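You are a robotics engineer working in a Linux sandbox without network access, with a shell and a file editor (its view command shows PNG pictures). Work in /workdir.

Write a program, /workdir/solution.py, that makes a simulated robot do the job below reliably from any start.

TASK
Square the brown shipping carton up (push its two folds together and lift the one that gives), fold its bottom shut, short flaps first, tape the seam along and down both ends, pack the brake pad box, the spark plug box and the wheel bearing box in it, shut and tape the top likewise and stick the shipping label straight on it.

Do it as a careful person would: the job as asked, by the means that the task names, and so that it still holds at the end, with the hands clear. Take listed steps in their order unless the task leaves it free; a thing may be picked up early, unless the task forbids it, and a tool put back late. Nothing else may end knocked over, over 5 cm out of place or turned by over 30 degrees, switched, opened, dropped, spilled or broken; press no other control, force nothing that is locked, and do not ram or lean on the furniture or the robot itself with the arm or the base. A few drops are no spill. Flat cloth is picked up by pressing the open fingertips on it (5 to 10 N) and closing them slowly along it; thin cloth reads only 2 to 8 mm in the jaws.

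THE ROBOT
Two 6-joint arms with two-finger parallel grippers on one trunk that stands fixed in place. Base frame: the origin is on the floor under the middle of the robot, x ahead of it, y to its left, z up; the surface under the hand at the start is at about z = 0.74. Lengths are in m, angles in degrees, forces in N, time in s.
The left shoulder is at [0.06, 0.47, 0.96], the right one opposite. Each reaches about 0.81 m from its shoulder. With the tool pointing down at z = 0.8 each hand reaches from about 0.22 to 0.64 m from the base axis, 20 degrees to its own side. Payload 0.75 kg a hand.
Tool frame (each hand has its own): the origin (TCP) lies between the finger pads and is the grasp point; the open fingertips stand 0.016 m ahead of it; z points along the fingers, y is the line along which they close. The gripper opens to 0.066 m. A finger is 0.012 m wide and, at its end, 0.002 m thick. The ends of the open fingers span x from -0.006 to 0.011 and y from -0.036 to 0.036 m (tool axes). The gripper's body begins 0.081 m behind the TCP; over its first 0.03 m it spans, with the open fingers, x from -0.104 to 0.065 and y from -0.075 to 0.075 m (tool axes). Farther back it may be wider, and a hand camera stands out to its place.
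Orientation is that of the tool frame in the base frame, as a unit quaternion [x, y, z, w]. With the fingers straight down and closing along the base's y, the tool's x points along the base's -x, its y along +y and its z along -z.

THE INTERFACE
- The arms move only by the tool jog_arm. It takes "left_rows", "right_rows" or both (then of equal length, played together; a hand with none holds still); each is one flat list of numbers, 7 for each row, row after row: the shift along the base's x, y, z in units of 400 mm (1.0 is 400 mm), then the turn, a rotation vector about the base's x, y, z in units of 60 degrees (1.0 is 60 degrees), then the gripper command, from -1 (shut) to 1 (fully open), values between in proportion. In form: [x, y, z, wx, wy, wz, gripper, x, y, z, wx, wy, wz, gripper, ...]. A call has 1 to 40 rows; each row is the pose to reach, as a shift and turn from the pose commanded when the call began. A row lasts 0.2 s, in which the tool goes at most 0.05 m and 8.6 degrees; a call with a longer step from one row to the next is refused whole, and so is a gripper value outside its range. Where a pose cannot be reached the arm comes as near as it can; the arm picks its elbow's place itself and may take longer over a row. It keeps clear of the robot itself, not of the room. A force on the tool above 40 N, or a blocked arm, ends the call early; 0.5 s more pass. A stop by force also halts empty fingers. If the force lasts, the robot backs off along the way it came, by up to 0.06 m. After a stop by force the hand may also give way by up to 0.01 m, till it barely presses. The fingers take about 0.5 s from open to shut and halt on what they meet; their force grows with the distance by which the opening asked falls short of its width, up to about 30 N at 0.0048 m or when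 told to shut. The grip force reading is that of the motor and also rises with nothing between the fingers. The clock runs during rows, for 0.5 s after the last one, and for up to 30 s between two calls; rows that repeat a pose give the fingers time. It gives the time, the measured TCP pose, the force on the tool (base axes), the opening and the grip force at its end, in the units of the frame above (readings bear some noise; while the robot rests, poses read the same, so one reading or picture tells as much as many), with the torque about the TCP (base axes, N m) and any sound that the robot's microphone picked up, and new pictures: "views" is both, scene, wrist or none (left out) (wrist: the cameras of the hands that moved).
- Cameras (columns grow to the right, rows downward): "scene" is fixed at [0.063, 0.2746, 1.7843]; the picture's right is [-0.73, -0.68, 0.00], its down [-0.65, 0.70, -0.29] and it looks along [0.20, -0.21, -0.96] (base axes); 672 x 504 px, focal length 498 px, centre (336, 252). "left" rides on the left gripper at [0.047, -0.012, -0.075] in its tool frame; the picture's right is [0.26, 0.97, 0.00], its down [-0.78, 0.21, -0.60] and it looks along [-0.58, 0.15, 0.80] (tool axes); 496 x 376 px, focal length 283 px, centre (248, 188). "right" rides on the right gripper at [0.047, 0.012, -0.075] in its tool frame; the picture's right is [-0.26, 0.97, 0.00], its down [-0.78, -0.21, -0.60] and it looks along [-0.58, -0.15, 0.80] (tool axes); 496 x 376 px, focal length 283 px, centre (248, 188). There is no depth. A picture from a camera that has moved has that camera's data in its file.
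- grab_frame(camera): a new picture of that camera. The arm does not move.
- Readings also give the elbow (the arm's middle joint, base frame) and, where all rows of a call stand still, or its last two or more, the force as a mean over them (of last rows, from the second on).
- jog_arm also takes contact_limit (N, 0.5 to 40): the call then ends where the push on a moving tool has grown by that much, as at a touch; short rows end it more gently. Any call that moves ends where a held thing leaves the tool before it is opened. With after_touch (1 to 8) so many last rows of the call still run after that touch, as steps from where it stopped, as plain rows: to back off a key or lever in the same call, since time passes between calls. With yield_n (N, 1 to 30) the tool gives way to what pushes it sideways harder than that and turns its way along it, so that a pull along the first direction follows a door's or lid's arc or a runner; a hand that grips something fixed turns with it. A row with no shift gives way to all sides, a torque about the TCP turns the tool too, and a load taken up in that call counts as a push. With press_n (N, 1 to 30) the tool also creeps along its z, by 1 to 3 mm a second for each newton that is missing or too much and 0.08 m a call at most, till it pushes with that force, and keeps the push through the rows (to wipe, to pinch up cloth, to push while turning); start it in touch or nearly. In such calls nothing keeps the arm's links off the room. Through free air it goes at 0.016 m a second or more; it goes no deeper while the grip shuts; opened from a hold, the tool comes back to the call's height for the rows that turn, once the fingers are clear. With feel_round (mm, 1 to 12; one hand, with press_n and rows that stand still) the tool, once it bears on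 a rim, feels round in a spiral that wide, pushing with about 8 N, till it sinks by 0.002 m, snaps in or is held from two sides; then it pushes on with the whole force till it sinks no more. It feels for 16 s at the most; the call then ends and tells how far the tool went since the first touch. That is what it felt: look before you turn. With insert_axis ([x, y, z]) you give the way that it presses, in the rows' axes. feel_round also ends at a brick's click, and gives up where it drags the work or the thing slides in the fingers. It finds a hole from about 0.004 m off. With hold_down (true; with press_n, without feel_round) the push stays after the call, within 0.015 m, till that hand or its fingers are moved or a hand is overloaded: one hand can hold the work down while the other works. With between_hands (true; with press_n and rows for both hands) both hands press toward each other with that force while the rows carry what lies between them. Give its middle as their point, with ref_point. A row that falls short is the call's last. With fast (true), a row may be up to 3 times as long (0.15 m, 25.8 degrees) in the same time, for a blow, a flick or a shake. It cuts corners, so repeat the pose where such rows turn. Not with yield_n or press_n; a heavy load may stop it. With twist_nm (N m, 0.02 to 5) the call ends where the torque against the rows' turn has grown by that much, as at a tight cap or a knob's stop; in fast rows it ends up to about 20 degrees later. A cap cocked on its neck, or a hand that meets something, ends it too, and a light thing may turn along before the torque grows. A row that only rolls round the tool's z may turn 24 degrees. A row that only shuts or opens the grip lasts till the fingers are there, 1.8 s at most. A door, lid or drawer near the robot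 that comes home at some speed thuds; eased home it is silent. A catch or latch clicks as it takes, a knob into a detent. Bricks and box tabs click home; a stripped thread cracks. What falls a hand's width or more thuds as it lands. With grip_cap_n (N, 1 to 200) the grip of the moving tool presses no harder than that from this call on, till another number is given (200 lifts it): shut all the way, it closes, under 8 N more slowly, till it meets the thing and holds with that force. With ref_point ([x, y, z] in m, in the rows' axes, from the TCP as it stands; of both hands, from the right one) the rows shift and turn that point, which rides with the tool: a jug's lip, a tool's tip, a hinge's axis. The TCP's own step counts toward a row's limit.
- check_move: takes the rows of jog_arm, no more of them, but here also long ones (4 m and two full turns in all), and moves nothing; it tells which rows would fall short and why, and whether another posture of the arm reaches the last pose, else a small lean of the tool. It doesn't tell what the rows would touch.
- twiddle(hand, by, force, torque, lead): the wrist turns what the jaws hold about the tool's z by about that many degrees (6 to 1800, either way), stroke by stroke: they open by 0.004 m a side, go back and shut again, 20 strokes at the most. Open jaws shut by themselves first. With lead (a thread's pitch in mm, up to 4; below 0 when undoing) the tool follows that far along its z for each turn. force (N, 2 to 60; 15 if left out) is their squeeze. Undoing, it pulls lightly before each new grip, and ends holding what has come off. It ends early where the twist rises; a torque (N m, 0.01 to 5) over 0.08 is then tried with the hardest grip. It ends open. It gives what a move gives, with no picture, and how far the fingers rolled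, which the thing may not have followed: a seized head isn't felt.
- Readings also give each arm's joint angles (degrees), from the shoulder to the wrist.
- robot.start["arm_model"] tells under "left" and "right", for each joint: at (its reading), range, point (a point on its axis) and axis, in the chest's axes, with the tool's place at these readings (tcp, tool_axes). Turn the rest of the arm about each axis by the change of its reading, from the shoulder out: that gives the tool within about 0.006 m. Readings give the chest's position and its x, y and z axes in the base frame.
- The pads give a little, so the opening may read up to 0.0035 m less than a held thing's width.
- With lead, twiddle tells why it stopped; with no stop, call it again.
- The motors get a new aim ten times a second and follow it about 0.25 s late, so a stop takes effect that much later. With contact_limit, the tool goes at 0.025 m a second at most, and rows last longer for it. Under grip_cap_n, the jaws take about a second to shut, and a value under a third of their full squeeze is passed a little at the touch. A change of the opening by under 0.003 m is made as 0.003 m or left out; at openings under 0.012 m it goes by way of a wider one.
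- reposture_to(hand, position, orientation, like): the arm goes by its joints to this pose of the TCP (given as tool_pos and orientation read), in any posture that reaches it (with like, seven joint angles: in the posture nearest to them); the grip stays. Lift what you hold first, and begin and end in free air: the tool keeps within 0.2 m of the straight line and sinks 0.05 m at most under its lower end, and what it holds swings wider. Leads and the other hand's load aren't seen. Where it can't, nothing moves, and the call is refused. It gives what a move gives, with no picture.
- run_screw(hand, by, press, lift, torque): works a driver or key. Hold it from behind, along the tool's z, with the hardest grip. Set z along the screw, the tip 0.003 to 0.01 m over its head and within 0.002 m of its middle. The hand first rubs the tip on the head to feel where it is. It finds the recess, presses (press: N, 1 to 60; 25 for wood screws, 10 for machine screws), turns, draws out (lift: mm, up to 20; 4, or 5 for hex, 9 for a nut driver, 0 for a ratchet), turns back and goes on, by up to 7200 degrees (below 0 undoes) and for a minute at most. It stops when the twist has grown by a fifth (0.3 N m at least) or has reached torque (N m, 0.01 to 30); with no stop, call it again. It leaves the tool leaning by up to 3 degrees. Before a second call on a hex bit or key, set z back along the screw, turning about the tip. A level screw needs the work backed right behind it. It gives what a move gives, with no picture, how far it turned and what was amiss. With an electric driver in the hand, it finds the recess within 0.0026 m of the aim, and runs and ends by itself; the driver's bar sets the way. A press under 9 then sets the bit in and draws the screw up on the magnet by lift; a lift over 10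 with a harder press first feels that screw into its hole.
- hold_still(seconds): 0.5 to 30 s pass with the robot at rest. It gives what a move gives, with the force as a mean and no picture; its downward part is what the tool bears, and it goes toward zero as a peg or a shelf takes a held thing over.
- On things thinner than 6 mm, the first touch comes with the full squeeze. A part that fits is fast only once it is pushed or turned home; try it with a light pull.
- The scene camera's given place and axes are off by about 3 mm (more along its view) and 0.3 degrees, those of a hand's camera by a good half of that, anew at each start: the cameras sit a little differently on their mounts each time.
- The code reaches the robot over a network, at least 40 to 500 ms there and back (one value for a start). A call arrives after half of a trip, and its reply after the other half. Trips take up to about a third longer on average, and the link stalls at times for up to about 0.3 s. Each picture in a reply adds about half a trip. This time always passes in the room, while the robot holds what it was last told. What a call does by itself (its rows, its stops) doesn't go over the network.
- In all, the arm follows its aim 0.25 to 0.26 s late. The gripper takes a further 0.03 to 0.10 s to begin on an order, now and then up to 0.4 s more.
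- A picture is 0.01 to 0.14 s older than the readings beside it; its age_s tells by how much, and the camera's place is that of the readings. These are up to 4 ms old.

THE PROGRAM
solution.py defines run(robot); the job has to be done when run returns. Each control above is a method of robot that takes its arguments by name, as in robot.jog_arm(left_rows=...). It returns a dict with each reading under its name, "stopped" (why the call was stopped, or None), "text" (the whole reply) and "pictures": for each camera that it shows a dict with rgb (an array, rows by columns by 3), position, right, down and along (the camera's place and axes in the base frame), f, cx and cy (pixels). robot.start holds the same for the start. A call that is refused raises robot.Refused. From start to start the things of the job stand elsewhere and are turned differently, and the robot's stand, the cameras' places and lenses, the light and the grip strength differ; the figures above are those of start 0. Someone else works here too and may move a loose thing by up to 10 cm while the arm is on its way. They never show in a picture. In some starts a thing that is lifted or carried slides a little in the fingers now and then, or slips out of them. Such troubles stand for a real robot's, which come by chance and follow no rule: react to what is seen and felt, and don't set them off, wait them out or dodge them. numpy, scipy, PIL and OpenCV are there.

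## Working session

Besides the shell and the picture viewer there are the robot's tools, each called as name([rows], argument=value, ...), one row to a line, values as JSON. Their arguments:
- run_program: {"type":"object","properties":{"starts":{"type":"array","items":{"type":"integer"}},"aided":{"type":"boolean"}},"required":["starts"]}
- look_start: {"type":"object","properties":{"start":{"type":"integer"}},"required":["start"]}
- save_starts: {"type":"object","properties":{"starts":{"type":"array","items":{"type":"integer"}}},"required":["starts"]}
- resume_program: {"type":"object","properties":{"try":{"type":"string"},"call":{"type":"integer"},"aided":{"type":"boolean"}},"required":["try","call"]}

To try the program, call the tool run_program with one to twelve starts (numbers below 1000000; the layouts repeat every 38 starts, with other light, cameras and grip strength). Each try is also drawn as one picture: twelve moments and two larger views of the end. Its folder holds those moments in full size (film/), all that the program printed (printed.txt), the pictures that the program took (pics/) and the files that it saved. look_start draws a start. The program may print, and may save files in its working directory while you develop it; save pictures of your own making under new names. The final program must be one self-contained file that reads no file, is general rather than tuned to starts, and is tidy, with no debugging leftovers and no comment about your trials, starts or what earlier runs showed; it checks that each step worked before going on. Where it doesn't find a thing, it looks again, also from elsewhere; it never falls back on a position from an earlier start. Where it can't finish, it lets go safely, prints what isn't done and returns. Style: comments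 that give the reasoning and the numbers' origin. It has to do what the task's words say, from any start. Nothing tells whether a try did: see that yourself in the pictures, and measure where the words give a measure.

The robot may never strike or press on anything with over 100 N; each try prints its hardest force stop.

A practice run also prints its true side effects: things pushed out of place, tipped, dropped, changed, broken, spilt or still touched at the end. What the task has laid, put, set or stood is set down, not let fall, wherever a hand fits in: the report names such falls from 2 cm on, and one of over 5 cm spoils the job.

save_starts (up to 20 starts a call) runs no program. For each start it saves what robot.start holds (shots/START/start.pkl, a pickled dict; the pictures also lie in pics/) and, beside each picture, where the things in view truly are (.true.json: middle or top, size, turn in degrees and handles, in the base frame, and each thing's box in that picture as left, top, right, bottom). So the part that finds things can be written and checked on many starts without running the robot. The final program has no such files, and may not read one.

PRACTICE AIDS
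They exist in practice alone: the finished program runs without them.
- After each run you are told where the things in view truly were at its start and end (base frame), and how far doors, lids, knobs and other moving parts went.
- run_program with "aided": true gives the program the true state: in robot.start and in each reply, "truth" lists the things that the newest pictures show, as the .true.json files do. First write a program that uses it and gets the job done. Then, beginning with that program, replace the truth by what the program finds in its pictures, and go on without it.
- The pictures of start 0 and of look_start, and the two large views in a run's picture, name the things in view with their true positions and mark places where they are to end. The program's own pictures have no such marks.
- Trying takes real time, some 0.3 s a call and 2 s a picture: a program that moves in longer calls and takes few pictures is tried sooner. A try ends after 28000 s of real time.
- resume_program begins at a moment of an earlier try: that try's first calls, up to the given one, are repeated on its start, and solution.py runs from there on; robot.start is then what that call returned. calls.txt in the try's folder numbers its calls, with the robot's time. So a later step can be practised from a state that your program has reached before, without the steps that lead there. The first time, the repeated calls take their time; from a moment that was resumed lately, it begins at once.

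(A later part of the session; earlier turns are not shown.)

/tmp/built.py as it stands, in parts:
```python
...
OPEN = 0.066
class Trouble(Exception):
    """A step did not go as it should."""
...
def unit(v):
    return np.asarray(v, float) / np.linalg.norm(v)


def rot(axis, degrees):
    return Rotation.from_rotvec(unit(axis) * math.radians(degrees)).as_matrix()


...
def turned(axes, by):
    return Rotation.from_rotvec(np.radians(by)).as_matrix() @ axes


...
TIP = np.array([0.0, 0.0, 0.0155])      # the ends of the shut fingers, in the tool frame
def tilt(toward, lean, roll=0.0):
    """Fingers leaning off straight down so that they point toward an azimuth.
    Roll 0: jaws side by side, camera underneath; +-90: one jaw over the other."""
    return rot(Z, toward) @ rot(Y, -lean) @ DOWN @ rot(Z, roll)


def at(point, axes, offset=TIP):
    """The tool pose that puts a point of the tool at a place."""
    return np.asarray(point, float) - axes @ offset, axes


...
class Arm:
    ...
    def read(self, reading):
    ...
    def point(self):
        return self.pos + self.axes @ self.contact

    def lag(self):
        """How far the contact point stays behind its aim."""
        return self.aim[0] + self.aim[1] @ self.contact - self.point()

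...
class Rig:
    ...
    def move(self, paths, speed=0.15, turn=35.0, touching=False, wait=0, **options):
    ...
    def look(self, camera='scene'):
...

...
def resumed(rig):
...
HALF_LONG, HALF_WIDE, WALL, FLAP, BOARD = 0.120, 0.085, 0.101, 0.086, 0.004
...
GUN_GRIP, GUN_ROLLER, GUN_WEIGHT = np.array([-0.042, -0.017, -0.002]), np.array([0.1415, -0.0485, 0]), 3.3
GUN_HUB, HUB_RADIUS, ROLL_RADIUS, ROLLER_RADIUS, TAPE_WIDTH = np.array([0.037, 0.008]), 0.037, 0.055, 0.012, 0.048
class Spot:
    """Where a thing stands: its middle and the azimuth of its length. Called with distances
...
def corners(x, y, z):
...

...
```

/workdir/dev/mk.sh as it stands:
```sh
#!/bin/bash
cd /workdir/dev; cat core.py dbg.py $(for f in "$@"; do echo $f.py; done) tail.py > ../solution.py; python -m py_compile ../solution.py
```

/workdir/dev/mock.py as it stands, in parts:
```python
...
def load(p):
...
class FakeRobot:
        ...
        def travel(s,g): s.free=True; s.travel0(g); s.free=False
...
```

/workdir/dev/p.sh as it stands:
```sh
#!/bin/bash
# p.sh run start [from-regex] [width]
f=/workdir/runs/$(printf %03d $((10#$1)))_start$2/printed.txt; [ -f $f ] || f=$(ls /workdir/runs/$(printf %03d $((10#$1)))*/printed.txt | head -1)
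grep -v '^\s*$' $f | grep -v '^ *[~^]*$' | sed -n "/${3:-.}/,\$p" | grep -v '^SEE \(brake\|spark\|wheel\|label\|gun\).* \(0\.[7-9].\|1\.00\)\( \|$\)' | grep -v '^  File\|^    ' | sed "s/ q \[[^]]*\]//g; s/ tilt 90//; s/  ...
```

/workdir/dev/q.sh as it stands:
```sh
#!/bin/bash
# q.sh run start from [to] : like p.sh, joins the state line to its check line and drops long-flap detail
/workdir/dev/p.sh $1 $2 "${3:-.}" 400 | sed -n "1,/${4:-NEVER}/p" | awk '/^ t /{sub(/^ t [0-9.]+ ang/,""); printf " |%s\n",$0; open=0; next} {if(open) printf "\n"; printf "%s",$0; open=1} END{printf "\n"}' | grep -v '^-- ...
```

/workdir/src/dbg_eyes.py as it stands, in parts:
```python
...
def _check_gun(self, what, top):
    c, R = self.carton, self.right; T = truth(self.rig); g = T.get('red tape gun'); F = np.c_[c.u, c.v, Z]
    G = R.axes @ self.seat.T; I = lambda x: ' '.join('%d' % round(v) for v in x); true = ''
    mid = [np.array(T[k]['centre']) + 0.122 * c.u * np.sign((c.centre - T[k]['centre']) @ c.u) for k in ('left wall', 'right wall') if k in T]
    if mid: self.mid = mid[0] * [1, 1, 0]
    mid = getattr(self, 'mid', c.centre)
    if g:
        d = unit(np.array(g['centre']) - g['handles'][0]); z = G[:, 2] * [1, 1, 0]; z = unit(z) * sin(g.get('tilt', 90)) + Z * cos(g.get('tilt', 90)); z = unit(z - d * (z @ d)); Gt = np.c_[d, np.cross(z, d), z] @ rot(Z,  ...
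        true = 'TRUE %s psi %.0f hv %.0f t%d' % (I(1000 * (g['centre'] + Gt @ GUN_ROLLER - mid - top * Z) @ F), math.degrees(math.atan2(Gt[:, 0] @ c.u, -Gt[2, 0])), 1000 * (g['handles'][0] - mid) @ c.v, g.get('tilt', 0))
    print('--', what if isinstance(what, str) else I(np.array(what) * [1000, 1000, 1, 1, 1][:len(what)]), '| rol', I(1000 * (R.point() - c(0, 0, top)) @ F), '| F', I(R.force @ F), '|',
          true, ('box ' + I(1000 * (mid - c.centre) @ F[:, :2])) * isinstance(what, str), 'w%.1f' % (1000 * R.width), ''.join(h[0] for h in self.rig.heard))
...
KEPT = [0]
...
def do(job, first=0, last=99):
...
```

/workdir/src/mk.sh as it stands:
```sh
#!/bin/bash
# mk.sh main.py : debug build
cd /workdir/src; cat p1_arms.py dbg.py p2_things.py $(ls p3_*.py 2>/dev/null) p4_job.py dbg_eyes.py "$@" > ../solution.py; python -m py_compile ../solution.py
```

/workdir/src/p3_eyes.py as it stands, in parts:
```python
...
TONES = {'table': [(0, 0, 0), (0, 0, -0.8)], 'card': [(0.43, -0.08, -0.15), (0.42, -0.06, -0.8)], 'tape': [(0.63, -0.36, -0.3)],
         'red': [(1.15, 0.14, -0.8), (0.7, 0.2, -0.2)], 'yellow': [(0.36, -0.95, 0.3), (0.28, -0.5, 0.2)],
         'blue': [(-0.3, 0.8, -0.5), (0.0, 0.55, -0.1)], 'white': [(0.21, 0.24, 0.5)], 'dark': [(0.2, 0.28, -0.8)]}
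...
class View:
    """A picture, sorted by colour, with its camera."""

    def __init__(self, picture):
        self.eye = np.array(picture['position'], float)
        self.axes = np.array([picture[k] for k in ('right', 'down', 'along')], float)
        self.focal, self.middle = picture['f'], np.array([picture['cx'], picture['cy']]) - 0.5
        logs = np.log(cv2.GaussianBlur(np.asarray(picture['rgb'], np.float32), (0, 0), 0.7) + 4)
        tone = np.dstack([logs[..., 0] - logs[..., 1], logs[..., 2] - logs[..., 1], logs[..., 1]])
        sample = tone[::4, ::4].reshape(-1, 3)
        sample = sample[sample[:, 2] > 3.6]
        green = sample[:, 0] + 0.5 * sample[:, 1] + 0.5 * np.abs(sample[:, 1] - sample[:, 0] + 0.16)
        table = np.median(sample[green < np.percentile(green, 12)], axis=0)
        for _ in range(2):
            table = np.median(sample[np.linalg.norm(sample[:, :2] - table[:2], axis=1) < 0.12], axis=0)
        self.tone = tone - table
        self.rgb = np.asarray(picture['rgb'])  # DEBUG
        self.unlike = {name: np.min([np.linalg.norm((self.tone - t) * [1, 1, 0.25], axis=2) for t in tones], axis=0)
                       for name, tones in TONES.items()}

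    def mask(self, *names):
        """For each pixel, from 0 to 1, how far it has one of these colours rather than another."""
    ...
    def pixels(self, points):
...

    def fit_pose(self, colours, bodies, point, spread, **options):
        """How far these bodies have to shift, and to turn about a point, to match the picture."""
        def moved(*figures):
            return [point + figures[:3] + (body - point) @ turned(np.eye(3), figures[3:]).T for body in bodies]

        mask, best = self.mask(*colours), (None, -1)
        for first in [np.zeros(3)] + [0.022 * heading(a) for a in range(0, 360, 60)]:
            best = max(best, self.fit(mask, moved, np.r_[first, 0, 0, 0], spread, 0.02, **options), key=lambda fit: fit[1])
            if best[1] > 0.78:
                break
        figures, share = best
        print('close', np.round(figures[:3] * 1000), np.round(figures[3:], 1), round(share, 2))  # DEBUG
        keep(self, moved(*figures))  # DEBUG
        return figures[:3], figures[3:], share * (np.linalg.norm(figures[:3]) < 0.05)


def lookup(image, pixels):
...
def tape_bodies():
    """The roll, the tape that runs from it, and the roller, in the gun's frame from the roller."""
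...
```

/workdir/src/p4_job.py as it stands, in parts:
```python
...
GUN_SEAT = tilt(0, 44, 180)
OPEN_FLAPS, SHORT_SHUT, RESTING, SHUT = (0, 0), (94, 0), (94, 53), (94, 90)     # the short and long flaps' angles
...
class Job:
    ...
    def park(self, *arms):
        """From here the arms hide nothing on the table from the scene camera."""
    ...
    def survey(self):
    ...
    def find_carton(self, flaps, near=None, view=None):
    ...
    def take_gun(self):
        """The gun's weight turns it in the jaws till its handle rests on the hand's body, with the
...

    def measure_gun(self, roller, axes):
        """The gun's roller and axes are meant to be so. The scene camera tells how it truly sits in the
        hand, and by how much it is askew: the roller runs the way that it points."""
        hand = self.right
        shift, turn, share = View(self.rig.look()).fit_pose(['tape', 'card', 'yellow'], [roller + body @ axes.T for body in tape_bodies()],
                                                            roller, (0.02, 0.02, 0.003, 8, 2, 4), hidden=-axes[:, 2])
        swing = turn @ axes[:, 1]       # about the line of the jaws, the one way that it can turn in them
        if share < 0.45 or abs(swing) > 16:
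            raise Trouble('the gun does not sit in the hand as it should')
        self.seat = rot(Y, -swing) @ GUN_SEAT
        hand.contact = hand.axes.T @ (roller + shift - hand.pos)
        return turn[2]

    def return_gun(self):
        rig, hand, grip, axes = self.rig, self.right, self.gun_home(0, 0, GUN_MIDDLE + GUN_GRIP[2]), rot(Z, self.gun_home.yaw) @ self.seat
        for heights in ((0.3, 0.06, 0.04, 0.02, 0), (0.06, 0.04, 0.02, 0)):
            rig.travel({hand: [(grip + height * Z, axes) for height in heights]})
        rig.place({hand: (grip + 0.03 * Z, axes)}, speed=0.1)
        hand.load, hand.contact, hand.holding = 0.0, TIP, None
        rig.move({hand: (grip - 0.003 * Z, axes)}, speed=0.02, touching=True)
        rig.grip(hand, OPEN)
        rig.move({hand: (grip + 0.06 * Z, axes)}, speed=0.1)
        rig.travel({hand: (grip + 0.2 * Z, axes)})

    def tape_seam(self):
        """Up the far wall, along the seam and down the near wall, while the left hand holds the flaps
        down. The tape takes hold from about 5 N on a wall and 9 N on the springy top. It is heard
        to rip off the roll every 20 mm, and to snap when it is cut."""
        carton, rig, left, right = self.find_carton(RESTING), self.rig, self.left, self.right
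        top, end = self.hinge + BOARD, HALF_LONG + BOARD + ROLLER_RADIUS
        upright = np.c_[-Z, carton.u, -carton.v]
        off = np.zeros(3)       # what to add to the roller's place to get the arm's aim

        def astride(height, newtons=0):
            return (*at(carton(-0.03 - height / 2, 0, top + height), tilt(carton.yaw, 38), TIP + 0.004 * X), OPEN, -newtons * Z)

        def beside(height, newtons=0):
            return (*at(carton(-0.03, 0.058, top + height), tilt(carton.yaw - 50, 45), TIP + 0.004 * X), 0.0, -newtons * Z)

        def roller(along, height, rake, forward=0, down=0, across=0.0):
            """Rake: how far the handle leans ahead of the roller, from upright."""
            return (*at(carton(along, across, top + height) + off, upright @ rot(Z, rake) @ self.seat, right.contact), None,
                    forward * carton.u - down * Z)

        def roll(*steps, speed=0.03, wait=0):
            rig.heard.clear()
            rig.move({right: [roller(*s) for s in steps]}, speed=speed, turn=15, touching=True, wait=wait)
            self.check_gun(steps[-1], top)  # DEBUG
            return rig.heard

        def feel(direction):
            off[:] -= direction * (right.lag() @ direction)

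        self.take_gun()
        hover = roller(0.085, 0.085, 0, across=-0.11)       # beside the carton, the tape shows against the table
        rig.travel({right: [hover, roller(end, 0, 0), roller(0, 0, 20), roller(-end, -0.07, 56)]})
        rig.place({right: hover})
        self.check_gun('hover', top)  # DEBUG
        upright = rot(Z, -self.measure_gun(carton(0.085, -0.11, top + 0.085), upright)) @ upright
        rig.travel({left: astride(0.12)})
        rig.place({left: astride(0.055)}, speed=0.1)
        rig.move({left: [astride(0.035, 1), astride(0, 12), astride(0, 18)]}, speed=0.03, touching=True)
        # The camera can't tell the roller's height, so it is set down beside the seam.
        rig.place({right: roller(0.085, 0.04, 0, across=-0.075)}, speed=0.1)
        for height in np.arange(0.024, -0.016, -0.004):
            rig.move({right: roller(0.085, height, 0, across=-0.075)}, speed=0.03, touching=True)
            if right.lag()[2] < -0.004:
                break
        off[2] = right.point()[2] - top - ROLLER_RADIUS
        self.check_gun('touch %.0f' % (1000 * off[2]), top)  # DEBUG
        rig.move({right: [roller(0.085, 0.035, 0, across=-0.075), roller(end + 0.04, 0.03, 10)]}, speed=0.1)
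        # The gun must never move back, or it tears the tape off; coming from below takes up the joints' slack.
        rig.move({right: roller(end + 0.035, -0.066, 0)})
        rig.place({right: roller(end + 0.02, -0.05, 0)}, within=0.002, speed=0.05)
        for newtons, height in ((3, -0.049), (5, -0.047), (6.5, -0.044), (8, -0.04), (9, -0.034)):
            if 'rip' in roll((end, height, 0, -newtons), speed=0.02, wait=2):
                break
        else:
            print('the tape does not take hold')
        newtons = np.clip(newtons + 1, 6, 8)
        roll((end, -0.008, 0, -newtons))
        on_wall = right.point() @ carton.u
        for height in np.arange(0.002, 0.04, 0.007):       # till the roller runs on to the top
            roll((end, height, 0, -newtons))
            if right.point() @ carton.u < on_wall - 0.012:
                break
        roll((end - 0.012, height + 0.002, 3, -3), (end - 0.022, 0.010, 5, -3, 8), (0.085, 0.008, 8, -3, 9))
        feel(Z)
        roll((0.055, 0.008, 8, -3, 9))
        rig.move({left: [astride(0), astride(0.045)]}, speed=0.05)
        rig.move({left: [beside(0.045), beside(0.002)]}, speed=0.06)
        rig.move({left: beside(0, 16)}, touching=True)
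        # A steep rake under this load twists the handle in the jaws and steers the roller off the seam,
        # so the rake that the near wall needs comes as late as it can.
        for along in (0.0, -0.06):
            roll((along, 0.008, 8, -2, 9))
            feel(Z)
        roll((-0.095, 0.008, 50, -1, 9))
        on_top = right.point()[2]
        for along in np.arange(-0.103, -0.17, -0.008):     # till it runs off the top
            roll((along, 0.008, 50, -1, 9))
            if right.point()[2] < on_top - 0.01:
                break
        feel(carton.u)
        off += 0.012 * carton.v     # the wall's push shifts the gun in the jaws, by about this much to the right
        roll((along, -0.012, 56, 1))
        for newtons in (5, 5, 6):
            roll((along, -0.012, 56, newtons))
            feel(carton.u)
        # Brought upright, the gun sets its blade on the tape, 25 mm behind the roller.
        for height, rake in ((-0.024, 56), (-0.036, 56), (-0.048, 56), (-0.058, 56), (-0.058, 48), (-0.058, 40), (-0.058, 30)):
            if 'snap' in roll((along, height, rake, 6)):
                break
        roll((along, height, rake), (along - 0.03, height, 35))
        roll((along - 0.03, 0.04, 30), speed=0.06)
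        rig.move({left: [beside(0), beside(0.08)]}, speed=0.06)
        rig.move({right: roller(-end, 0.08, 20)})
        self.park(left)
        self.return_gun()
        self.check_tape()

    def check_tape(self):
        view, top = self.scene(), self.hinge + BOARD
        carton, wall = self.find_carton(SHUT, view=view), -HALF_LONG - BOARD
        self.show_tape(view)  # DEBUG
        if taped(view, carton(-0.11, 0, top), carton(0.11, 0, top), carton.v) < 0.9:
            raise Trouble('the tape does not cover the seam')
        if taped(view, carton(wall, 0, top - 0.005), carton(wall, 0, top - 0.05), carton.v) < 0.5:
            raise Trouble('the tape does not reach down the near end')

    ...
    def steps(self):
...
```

resume_program(try="081_start7", call=123, aided=true)

```text
start 7: the program ran to its end; ended at 467 s after 85 calls; force stops 0; side effects: sp gun is still touched; picture: runs/087_start7/film.png
truly, at the start (base frame, m): brown shipping carton middle [0.458, 0.055, 0.742], turned -90.0 degrees; brake pad box middle [0.442, 0.303, 0.755], turned 40.0 degrees; brown shipping carton inside top [0.413, 0.055, 0.828], turned -90.0 degrees; spark plug box middle [0.332, 0.224, 0.752], turned 38.0 degrees; wheel bearing box middle [0.323, -0.34, 0.752], turned -84.0 degrees; shipping label middle [0.543, 0.305, 0.815], turned -90.0 degrees; brown shipping carton back bottom flap middle [0.364, -0.115, 0.752], turned to 0.0 degrees (shut 90.0, open 0.0); brown shipping carton back wall middle [0.458, -0.115, 0.752], turned to 178.0 degrees (shut 90.0, open 0.0); brown shipping carton front bottom flap middle [0.364, 0.055, 0.742], turned to 0.0 degrees (shut 90.0, open 0.0); brown shipping carton left bottom flap middle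 [0.368, 0.09, 0.749], turned to 0.0 degrees (shut 90.0, open 0.0); brown shipping carton left wall middle [0.458, 0.09, 0.749], turned to 2.0 degrees (shut 90.0, open 0.0); brown shipping carton back top flap middle [0.552, -0.115, 0.752], turned to 0.0 degrees (shut 90.0, open 0.0); label feeder middle [0.569, 0.305, 0.777], turned -90.0 degrees; brown shipping carton left top flap middle [0.548, 0.09, 0.749], turned to 0.0 degrees (shut 90.0, open 0.0); brown shipping carton front top flap middle [0.552, 0.055, 0.742], turned to 0.0 degrees (shut 90.0, open 0.0); red tape gun middle [0.482, -0.381, 0.769], turned 10.0 degrees
truly, at the end (base frame, m): brown shipping carton middle [0.315, -0.075, 0.876], turned -22.0 degrees; brake pad box middle [0.442, 0.303, 0.755], turned 40.0 degrees; brown shipping carton inside top [0.347, 0.005, 0.921], turned -22.0 degrees; spark plug box middle [0.332, 0.224, 0.752], turned 38.0 degrees; wheel bearing box middle [0.323, -0.34, 0.752], turned -84.0 degrees; shipping label middle [0.543, 0.305, 0.815], turned -90.0 degrees; red tape gun middle [0.105, 0.068, 1.117], turned -47.0 degrees; brown shipping carton left bottom flap middle [0.276, 0.032, 0.919], turned to 95.2 degrees (shut 90.0, open 0.0); brown shipping carton left wall middle [0.237, 0.049, 0.876], turned to 87.7 degrees (shut 90.0, open 0.0); brown shipping carton front bottom flap middle [0.327, -0.043, 0.953], turned to 53.2 degrees (shut 90.0, open 0.0); brown shipping carton back bottom flap middle [0.372, 0.051, 0.953], turned to 53.4 degrees (shut 90.0, open 0.0); brown shipping carton left top flap middle [0.237, 0.049, 0.787], turned to -0.0 degrees (shut 90.0, open 0.0); brown shipping carton back wall middle [0.385, 0.084, 0.876], turned to 92.3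 degrees (shut 90.0, open 0.0); brown shipping carton right bottom flap middle [0.423, -0.024, 0.924], turned to 89.0 degrees (shut 90.0, open 0.0)
truly, parts that move: brown shipping carton back bottom flap turns from 90 (shut) to 0 (open) degrees: 0 at the start, 0 to 90.3 on the way, 53.4 at the end; brown shipping carton back wall turns from 90 (shut) to 0 (open) degrees: 178 at the start, 92.3 to 178 on the way, 92.3 at the end; brown shipping carton front bottom flap turns from 90 (shut) to 0 (open) degrees: 0 at the start, 0 to 90.1 on the way, 53.2 at the end; brown shipping carton left bottom flap turns from 90 (shut) to 0 (open) degrees: 0 at the start, 0 to 95.3 on the way, 95.2 at the end; brown shipping carton left wall turns from 90 (shut) to 0 (open) degrees: 2 at the start, 2 to 87.7 on the way, 87.7 at the end; brown shipping carton back top flap turns from 90 (shut) to 0 (open) degrees: 0 at the start, 0 to 0 on the way, 0 at the end; brown shipping carton left top flap turns from 90 (shut) to 0 (open) degrees: 0 at the start, 0 to 0 on the way, -0 at the end; brown shipping carton front top flap turns from 90 (shut) to 0 (open) degrees: 0 at the start, 0 to 0 on the way, 0 at the end
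```

```bash
cd /workdir; W=130 dev/q.sh 087 7 "above"; python - <<'E'
import pickle,cv2,numpy as np
D=pickle.load(open('/workdir/runs/087_start7/data.pkl','rb')); G={d['what']:d for d in D}
im=[np.asarray(G[w]['pics'][c]['rgb'])[...,::-1] for w,c in (('above','left'),('beyond','left'),('low','left'),('above','right'),('p2','right'),('p5','right'))]
cv2.imwrite('/tmp/m.png',cv2.resize(np.vstack([np.hstack(im[:3]),np.hstack(im[3:])]),None,fx=0.85,fy=0.85,interpolation=cv2.INTER_AREA))
E
```

```text
-- above | rol 110 1 41 | F -4 -8 -8 | TRUE 98 -16 48 psi -2 hv -19 t90 box 10 4 w21.8 
-- beyond | rol 170 1 30 | F -8 -10 -11 | TRUE 159 -17 37 psi -2 hv -21 t91 box 10 4 w21.8 
-- low | rol 170 -2 -42 | F -6 -9 -8 | TRUE 161 -20 -33 psi -1 hv -21 t91 box 10 4 w21.8 
-- p0 | rol 85 -48 3 | F 3 3 5 | TRUE 72 -71 10 psi 6 hv -68 t90 box 10 4 w21.9 
-- p1 | rol 83 -67 3 | F 2 7 4 | TRUE 70 -87 10 psi 6 hv -87 t90 box 10 4 w21.8 
-- p2 | rol 84 -82 3 | F 3 5 5 | TRUE 72 -102 9 psi 6 hv -103 t90 box 10 4 w21.8 
-- p3 | rol 85 -59 2 | F -2 -6 0 | TRUE 71 -103 11 psi 5 hv -72 t83 box 10 4 w21.9 
-- p4 | rol 86 -34 -4 | F -2 -8 -2 | TRUE 73 -99 13 psi 6 hv -35 t75 box 10 4 w21.9 
-- p5 | rol 85 -19 -6 | F -2 -8 -4 | TRUE 70 -89 14 psi 5 hv -18 t73 box 10 4 w21.9 
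-- up | rol 83 -14 53 | F -2 -6 -8 | TRUE 68 -84 70 psi 6 hv -20 t74 box 10 4 w21.9 
-- near8 | rol -101 2 91 | F -1 7 -1 | TRUE -116 -76 109 psi 5 hv -3 t72 box 5 7 w21.9 
-- near56 | rol -160 -1 70 | F -1 1 -9 | TRUE -176 -92 72 psi 54 hv 1 t75 box 5 7 w21.9 
```

View /tmp/m.png

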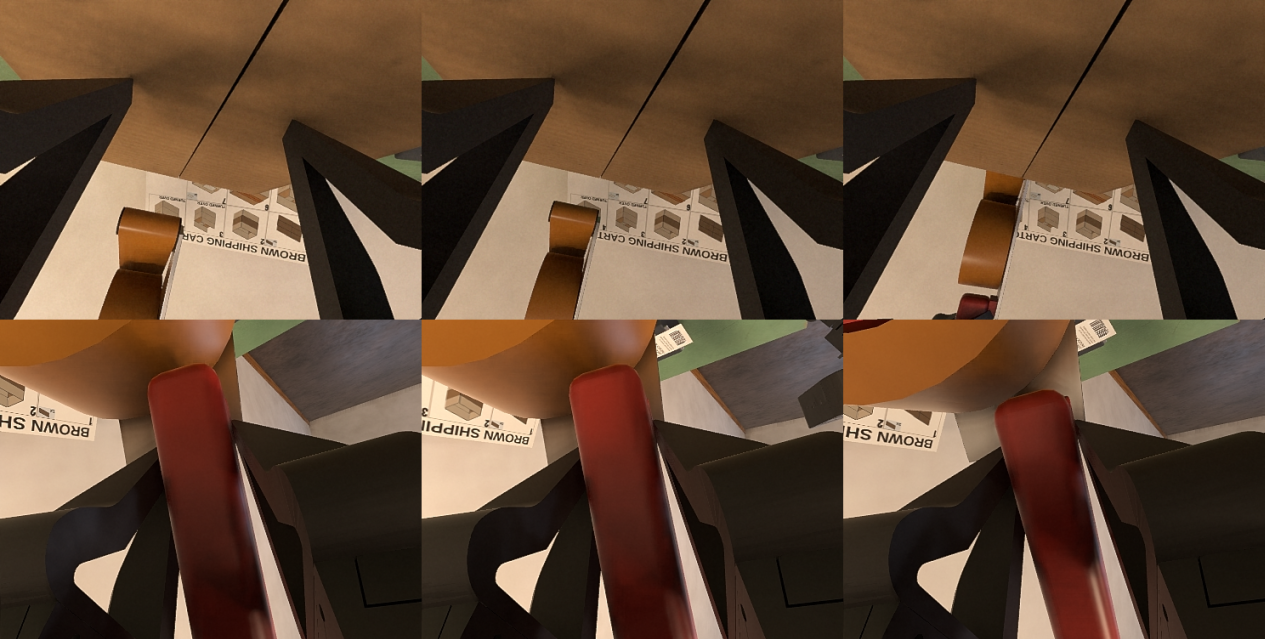

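```bash
cd /workdir
python - <<'E'
p='src/p3_eyes.py'; s=open(p).read()
s=s.replace('''    """A picture, sorted by colour, with its camera."""

    def __init__(self, picture):''','''    """A picture, sorted by colour, with its camera. Where it shows too little of the table,
    some points on the card have to be given."""

    def __init__(self, picture, card=None):''')
s=s.replace('''        sample = tone[::4, ::4].reshape(-1, 3)
        sample = sample[sample[:, 2] > 3.6]
        green = sample[:, 0] + 0.5 * sample[:, 1] + 0.5 * np.abs(sample[:, 1] - sample[:, 0] + 0.16)
        table = np.median(sample[green < np.percentile(green, 12)], axis=0)
        for _ in range(2):
            table = np.median(sample[np.linalg.norm(sample[:, :2] - table[:2], axis=1) < 0.12], axis=0)
        self.tone = tone - table
''','''        if card is None:
            sample = tone[::4, ::4].reshape(-1, 3)
            sample = sample[sample[:, 2] > 3.6]
            green = sample[:, 0] + 0.5 * sample[:, 1] + 0.5 * np.abs(sample[:, 1] - sample[:, 0] + 0.16)
            table = np.median(sample[green < np.percentile(green, 12)], axis=0)
            for _ in range(2):
                table = np.median(sample[np.linalg.norm(sample[:, :2] - table[:2], axis=1) < 0.12], axis=0)
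        else:
            table = np.median([self.sample(tone[..., k], card) for k in range(3)], axis=1) - TONES['card'][0]
        self.tone = tone - table
''')
s=s.replace('''    def fit_pose(self, colours''','''    def best_line(self, image, ends, reach):
        """The line along which an image is greatest, up to reach pixels beside that between two
        points: a pixel on it, its normal, and the image's mean there."""
        start, end = self.pixels(ends)
        normal, offsets = unit((end - start)[::-1] * [1, -1]), np.arange(-reach, reach + 1.0)[:, None]
        starts, stops = start + offsets * normal, end + offsets * normal
        score = np.mean([lookup(image, starts[:, None] * (1 - f) + stops * f) for f in np.linspace(0, 1, 50)], axis=0)
        i, j = np.unravel_index(score.argmax(), score.shape)
        return starts[i], unit((stops[j] - starts[i])[::-1] * [1, -1]), score[i, j]

    def settle_on_seam(self, carton, top):
        """Correct the pose of a camera that looks along the shut flaps, from the dark line of their
        seam and their far edge. Tells whether both were seen."""
        seam = np.array([carton(-0.05, 0, top), carton(0.05, 0, top)])
        edge = np.array([carton(HALF_LONG + 0.002, across, top) for across in (-0.045, 0.045)])
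        card, away = self.mask('card', 'tape'), unit(np.diff(self.pixels(edge[0] + np.outer([0, 0.01], Z)), axis=0)[0])
        light = self.tone[..., 2].astype(np.float32)
        groove = np.minimum(cv2.morphologyEx(light, cv2.MORPH_BLACKHAT, np.ones((13, 13))), 0.6) * cv2.blur(card, (21, 21))
        rim = -np.tensordot(away[::-1], np.gradient(cv2.GaussianBlur(card, (0, 0), 1.5)), 1)
        lines = [self.best_line(cv2.GaussianBlur(groove, (0, 0), 1), seam, 80), self.best_line(rim, edge, 50)]
        eye, axes, spread = self.eye, self.axes, np.array([0.008, 0.008, 0.003, 4, 4, 4])

        def misses(figures):
            self.eye, self.axes = eye + figures[:3], turned(axes.T, figures[3:]).T
            return np.hstack([(self.pixels(ends) - pixel) @ normal for ends, (pixel, normal, _) in zip((seam, edge), lines)] + [figures / spread])

        figures = optimize.least_squares(misses, np.zeros(6), x_scale=spread).x
        print('seam', np.round(figures[:3] * 1000), np.round(figures[3:], 1), np.round([l[2] for l in lines], 2))  # DEBUG
        return np.linalg.norm(misses(figures)) < 5 and lines[0][2] > 0.12 and lines[1][2] > 0.08

    def fit_pose(self, colours''')
open(p,'w').write(s)
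E
cat > /tmp/t2.py <<'E'
import sys,os; sys.path.insert(0,'/workdir/dev')
from mock import *
os.chdir('/tmp')
D=pickle.load(open('/workdir/runs/087_start7/data.pkl','rb'))
for d in D:
    if 'left' not in d['pics']: continue
    c=Spot(*d['carton']); top=d['top']; pos,axes=d['right']; G=axes@GUN_SEAT.T; roller=pos+G@(GUN_ROLLER-GUN_GRIP); F=np.c_[c.u,c.v,Z]
    v=View(d['pics']['left'],np.array([c(a,b,top) for a in np.linspace(-0.06,0.03,10) for b in (-0.015,-0.008,0.008,0.015)]))
    print(d['what'],v.settle_on_seam(c,top))
    shift,turn,share=v.fit_pose(['tape'],[roller+b@G.T for b in tape_bodies()],roller,(0.02,0.02,0.01,8,3,4))
    print('  roller',np.round(1000*(roller+shift-c(0,0,top))@F),'turn',np.round(turn@F,1))
    cv2.imwrite('/tmp/mask%d.png'%KEPT[0],255*v.mask('tape'))
E
python /tmp/t2.py; cd /tmp; python /workdir/dev/mont.py -c 4 -s 0.6 fit01.jpg fit02.jpg fit03.jpg fit04.jpg mask1.png mask2.png mask3.png mask4.png
```

```text
seam [1. 3. 0.] [-2.1  0.9  2.7] [0.48 0.22]
above True
close [-14. -12.  11.] [2.3 9.1 0.5] 0.74
  roller [102. -15.  52.] turn [-1.3  9.3  0.5]
seam [1. 2. 0.] [-2.1  0.9  2.8] [0.48 0.22]
beyond True
close [ -3. -16.  12.] [-0.   1.4  1.9] 0.86
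  roller [173. -15.  42.] turn [-0.5  1.3  1.9]
seam [ 0.  1. -0.] [0.  0.4 2.8] [0.48 0.21]
low True
close [  8. -18.   4.] [-0.9 -5.7 -0.5] 0.71
  roller [184. -15. -38.] turn [ 1.3 -5.7 -0.5]
seam [1. 2. 0.] [-2.1  0.9  2.6] [0.5  0.21]
up True
close [-15. -19.   4.] [-0.1 -0.7  7.5] 0.16
  roller [ 77. -38.  57.] turn [ 0.1 -0.7  7.5]
(1188, 450)[ WARN:0@0.999] global loadsave.cpp:1063 imwrite_ Unsupported depth image for selected encoder is fallbacked to CV_8U.
```

View /tmp/m.png

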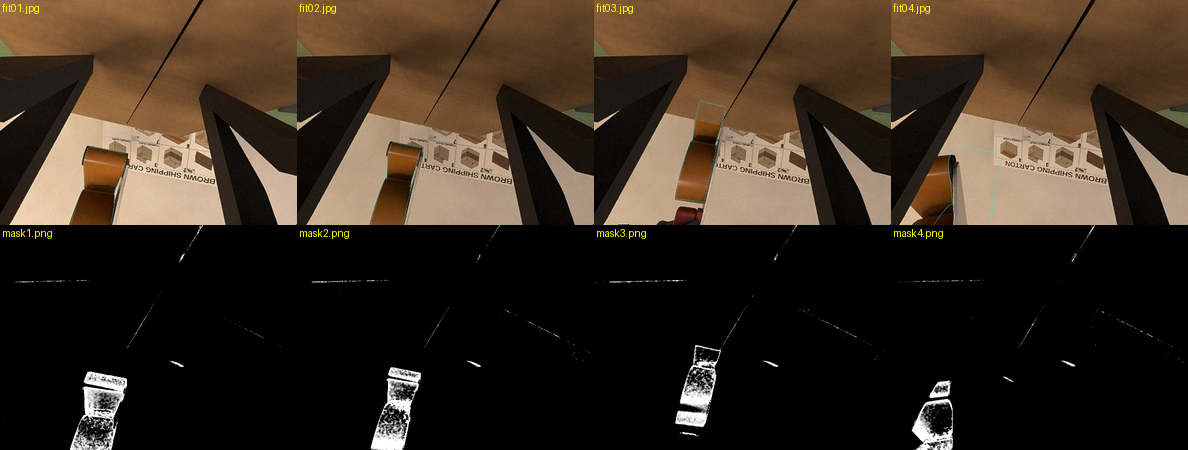

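```bash
cd /workdir; python - <<'E'
p='src/p4_job.py'; s=open(p).read()
a=s.index("    def measure_gun("); b=s.index("    def return_gun(")
s=s[:a]+s[b:]
a=s.index("    def tape_seam("); b=s.index("    def check_tape(")
s=s[:a]+'''    def tape_seam(self):
        """Up the far wall, along the seam and down the near wall, while the left hand holds the flaps
        down. The tape takes hold from about 5 N on a wall and 9 N on the springy top, with the roller
        within some 15 mm of the seam. It is heard to rip off the roll every 20 mm, and to snap when cut.
        The gun can swing in the jaws so that its roller goes to the right; to the left, its handle
        meets the hand's body. So it is pushed to that stop first, and steered toward it on the way."""
        carton, rig, left, right = self.find_carton(RESTING), self.rig, self.left, self.right
        top, end = self.hinge + BOARD, HALF_LONG + BOARD + ROLLER_RADIUS
        upright = np.c_[-Z, carton.u, -carton.v]
        off = np.zeros(3)       # what to add to the roller's place to get the arm's aim

        def astride(height, newtons=0):
            return (*at(carton(-0.03 - height / 2, 0, top + height), tilt(carton.yaw, 38), TIP + 0.004 * X), OPEN, -newtons * Z)

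        def beside(height, newtons=0):
            return (*at(carton(-0.03, 0.06, top + height), tilt(carton.yaw - 50, 45), TIP + 0.004 * X), 0.0, -newtons * Z)

        def roller(along, height, rake, forward=0, down=0, steer=0, across=0.0):
            """Rake: how far the handle leans ahead of the roller, from upright."""
            axes = rot(Z, -steer) @ upright @ rot(Z, rake) @ self.seat
            return (*at(carton(along, across, top + height) + off, axes, right.contact), None, forward * carton.u - down * Z)

        def roll(*steps, speed=0.03, wait=0):
            rig.heard.clear()
            rig.move({right: [roller(*s) for s in steps]}, speed=speed, turn=15, touching=True, wait=wait)
            self.check_gun(steps[-1], top)  # DEBUG
            return list(rig.heard)

        def feel(direction):
            off[:] -= direction * (right.lag() @ direction)

        def sight():
            """The left hand's camera looks along the seam, and sees the roller over its far end."""
            rig.place({right: roller(0.125, 0.04, 0)})
            self.check_gun('sight', top)  # DEBUG
            view = View(rig.look('left'), carton(-0.02, 0, top) + corners(np.arange(-3, 4), [-2, -1, 1, 2], [0]) @ rot(Z, carton.yaw).T * 0.008)
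            if not view.settle_on_seam(carton, top):
                raise Trouble('the flaps do not lie flat')
            place = carton(0.125, 0, top + 0.04)
            shift, turn, share = view.fit_pose(['tape', 'yellow', 'red'], [place + body @ upright.T for body in tape_bodies()],
                                               place, (0.008, 0.025, 0.015, 8, 2, 2))
            if share < 0.5:
                return np.inf
            self.seat = rot(Y, -turn @ carton.u) @ self.seat
            right.contact = self.seat.T @ (GUN_ROLLER - GUN_GRIP)
            off[:] = right.point() - place - shift
            off[:] -= (off @ carton.u) * carton.u
            return abs(shift @ carton.v)

        self.take_gun()
        rig.travel({right: [roller(0.125, 0.12, 0), roller(end, 0, 0), roller(0, 0, 8, 0, 0, 8), roller(-end, -0.07, 56)]})
        rig.travel({left: astride(0.12)})
        rig.place({left: astride(0.055)}, speed=0.1)
        rig.move({left: [astride(0.035, 1), astride(0, 12), astride(0, 18)]}, speed=0.03, touching=True)
        sight()
        rig.place({right: roller(0.09, 0.03, 8, across=-0.045)}, within=0.003)
        roll((0.09, 0.004, 8, 0, 5, 0, -0.045), (0.09, 0.004, 8, 0, 5, 0, -0.085), (0.09, 0.035, 8, 0, 0, 0, -0.085))
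        if not any(sight() < 0.008 for _ in range(3)):
            raise Trouble('the gun does not sit in the hand as it should')

        # The gun must never move back, or it tears the tape off; coming from below takes up the joints' slack.
        rig.move({right: [roller(end + 0.035, 0.03, 0), roller(end + 0.035, -0.064, 0)]}, speed=0.1)
        rig.place({right: roller(end + 0.02, -0.048, 0)}, within=0.002, speed=0.05)
        for newtons, height in ((3, -0.047), (5, -0.045), (6.5, -0.043), (8, -0.04), (9, -0.036)):
            if 'rip' in roll((end, height, 0, -newtons), speed=0.02, wait=2):
                break
        else:
            roll((end + 0.035, height, 0), (end + 0.035, 0.04, 0))
            raise Trouble('the tape does not take hold')
        roll((end, 0.0, 0, -np.clip(newtons + 1, 6, 8)), (end, 0.012, 0, -3), (end - 0.005, 0.028, 3), (0.115, 0.028, 8, 0, 0, 8))

        # A steep rake under this load twists the handle in the jaws, so it comes as late as it can.
        roll((0.113, 0.008, 8, 0, 9, 8), (0.085, 0.008, 8, -2, 9, 8))
        feel(Z)
        roll((0.055, 0.008, 8, -2, 9, 8))
        rig.move({left: [astride(0), astride(0.045)]}, speed=0.05)
        rig.move({left: [beside(0.045), beside(0.002)]}, speed=0.06)
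        rig.move({left: beside(0, 16)}, touching=True)
        for along in (0.0, -0.07):
            roll((along, 0.008, 8, -2, 9, 8))
            feel(Z)
        roll((-0.1, 0.008, 50, -1, 9, 11))
        on_top = right.point()[2]
        for along in np.arange(-0.108, -0.17, -0.008):     # till it runs off the top
            roll((along, 0.008, 50, -1, 9, 11))
            if right.point()[2] < on_top - 0.01:
                break
        feel(carton.u)

        off += 0.005 * carton.v     # the wall's push twists the gun in the jaws, by about this much to the right
        heard = roll((along, -0.012, 56, 1))
        for newtons in (5, 5, 6):
            heard += roll((along, -0.012, 56, newtons))
            feel(carton.u)
        # Brought upright, the gun sets its blade on the tape, 25 mm behind the roller.
        for height, rake in ((-0.024, 56), (-0.036, 56), (-0.048, 56), (-0.058, 56), (-0.058, 48), (-0.058, 40), (-0.058, 30)):
            if 'snap' not in heard:
                heard += roll((along, height, rake, 6))
                last = height, rake
        roll((along, *last), (along - 0.03, last[0], 35))
        roll((along - 0.03, 0.04, 30), speed=0.06)
        rig.move({left: [beside(0), beside(0.08)]}, speed=0.06)
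        rig.move({right: roller(-end, 0.08, 20)})
        self.park(left)
        self.return_gun()
        self.check_tape()

'''+s[b:]
s=s.replace("        # Brought upright, the gun sets its blade on the tape, 25 mm behind the roller.\n","        last = -0.012, 56\n        # Brought upright, the gun sets its blade on the tape, 25 mm behind the roller.\n")
open(p,'w').write(s)
p='src/dbg_eyes.py'; s=open(p).read()
s=s.replace("I(np.array(what) * [1000, 1000, 1, 1, 1][:len(what)])","I(np.array(what) * [1000, 1000, 1, 1, 1, 1, 1000][:len(what)])")
open(p,'w').write(s)
E
sed -i "s/fit_pose(\['tape'\]/fit_pose(['tape','yellow','red']/; s/(0.02,0.02,0.01,8,3,4)/(0.008, 0.025, 0.015, 8, 2, 2)/" /tmp/t2.py; python /tmp/t2.py 2>&1 | grep -E "close|roller"; cat > /tmp/main.py <<'E'
@guarded
def run(robot):
    j = Job(robot); resumed(j.rig); j.survey(); j.carton = j.work
    do(j, 4, 14)
E
src/mk.sh /tmp/main.py
```

```text
close [-16. -11.  11.] [2.4 9.8 0.4] 0.75
  roller [100. -15.  52.] turn [-1.4 10.   0.4]
close [ -1. -17.  12.] [-0.7 -0.   1.7] 0.82
  roller [175. -15.  42.] turn [-0.7 -0.3  1.7]
close [ 12. -19.   2.] [-1.5 -7.2 -0.6] 0.71
  roller [188. -15. -39.] turn [ 1.3 -7.2 -0.6]
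close [-12. -33.  45.] [18.1 -0.1  0.2] 0.09
  roller [ 84. -49.  98.] turn [16.9  6.6  0.2]
```

resume_program(try="081_start7", call=123, aided=true)

```text
start 7: the program ran to its end; ended at 563 s after 116 calls; force stops 0; side effects: none; picture: runs/088_start7/film.png
truly, at the start (base frame, m): brown shipping carton middle [0.458, 0.055, 0.742], turned -90.0 degrees; brake pad box middle [0.442, 0.303, 0.755], turned 40.0 degrees; brown shipping carton inside top [0.413, 0.055, 0.828], turned -90.0 degrees; spark plug box middle [0.332, 0.224, 0.752], turned 38.0 degrees; wheel bearing box middle [0.323, -0.34, 0.752], turned -84.0 degrees; shipping label middle [0.543, 0.305, 0.815], turned -90.0 degrees; brown shipping carton back bottom flap middle [0.364, -0.115, 0.752], turned to 0.0 degrees (shut 90.0, open 0.0); brown shipping carton back wall middle [0.458, -0.115, 0.752], turned to 178.0 degrees (shut 90.0, open 0.0); brown shipping carton front bottom flap middle [0.364, 0.055, 0.742], turned to 0.0 degrees (shut 90.0, open 0.0); brown shipping carton left bottom flap middle [0.368, 0.09, 0.749], turned to 0.0 degrees (shut 90.0, open 0.0); brown shipping carton left wall middle [0.458, 0.09, 0.749], turned to 2.0 degrees (shut 90.0, open 0.0); brown shipping carton back top flap middle [0.552, -0.115, 0.752], turned to 0.0 degrees (shut 90.0, open 0.0); label feeder middle [0.569, 0.305, 0.777], turned -90.0 degrees; brown shipping carton left top flap middle [0.548, 0.09, 0.749], turned to 0.0 degrees (shut 90.0, open 0.0); brown shipping carton front top flap middle [0.552, 0.055, 0.742], turned to 0.0 degrees (shut 90.0, open 0.0); red tape gun middle [0.482, -0.381, 0.769], turned 10.0 degrees
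truly, at the end (base frame, m): brown shipping carton middle [0.318, -0.08, 0.876], turned -22.0 degrees; brake pad box middle [0.442, 0.303, 0.755], turned 40.0 degrees; brown shipping carton inside top [0.351, 0.0, 0.921], turned -22.0 degrees; spark plug box middle [0.332, 0.224, 0.752], turned 38.0 degrees; wheel bearing box middle [0.323, -0.34, 0.752], turned -84.0 degrees; shipping label middle [0.543, 0.305, 0.815], turned -90.0 degrees
truly, parts that move: brown shipping carton back bottom flap turns from 90 (shut) to 0 (open) degrees: 0 at the start, 0 to 90.3 on the way, 90.3 at the end; brown shipping carton back wall turns from 90 (shut) to 0 (open) degrees: 178 at the start, 92.2 to 178 on the way, 92.2 at the end; brown shipping carton front bottom flap turns from 90 (shut) to 0 (open) degrees: 0 at the start, 0 to 90.3 on the way, 90.1 at the end; brown shipping carton left bottom flap turns from 90 (shut) to 0 (open) degrees: 0 at the start, 0 to 95.3 on the way, 95.3 at the end; brown shipping carton left wall turns from 90 (shut) to 0 (open) degrees: 2 at the start, 2 to 87.8 on the way, 87.8 at the end; brown shipping carton back top flap turns from 90 (shut) to 0 (open) degrees: 0 at the start, 0 to 0 on the way, 0 at the end; brown shipping carton left top flap turns from 90 (shut) to 0 (open) degrees: 0 at the start, 0 to 0 on the way, -0 at the end; brown shipping carton front top flap turns from 90 (shut) to 0 (open) degrees: 0 at the start, 0 to 0 on the way, 0 at the end
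```

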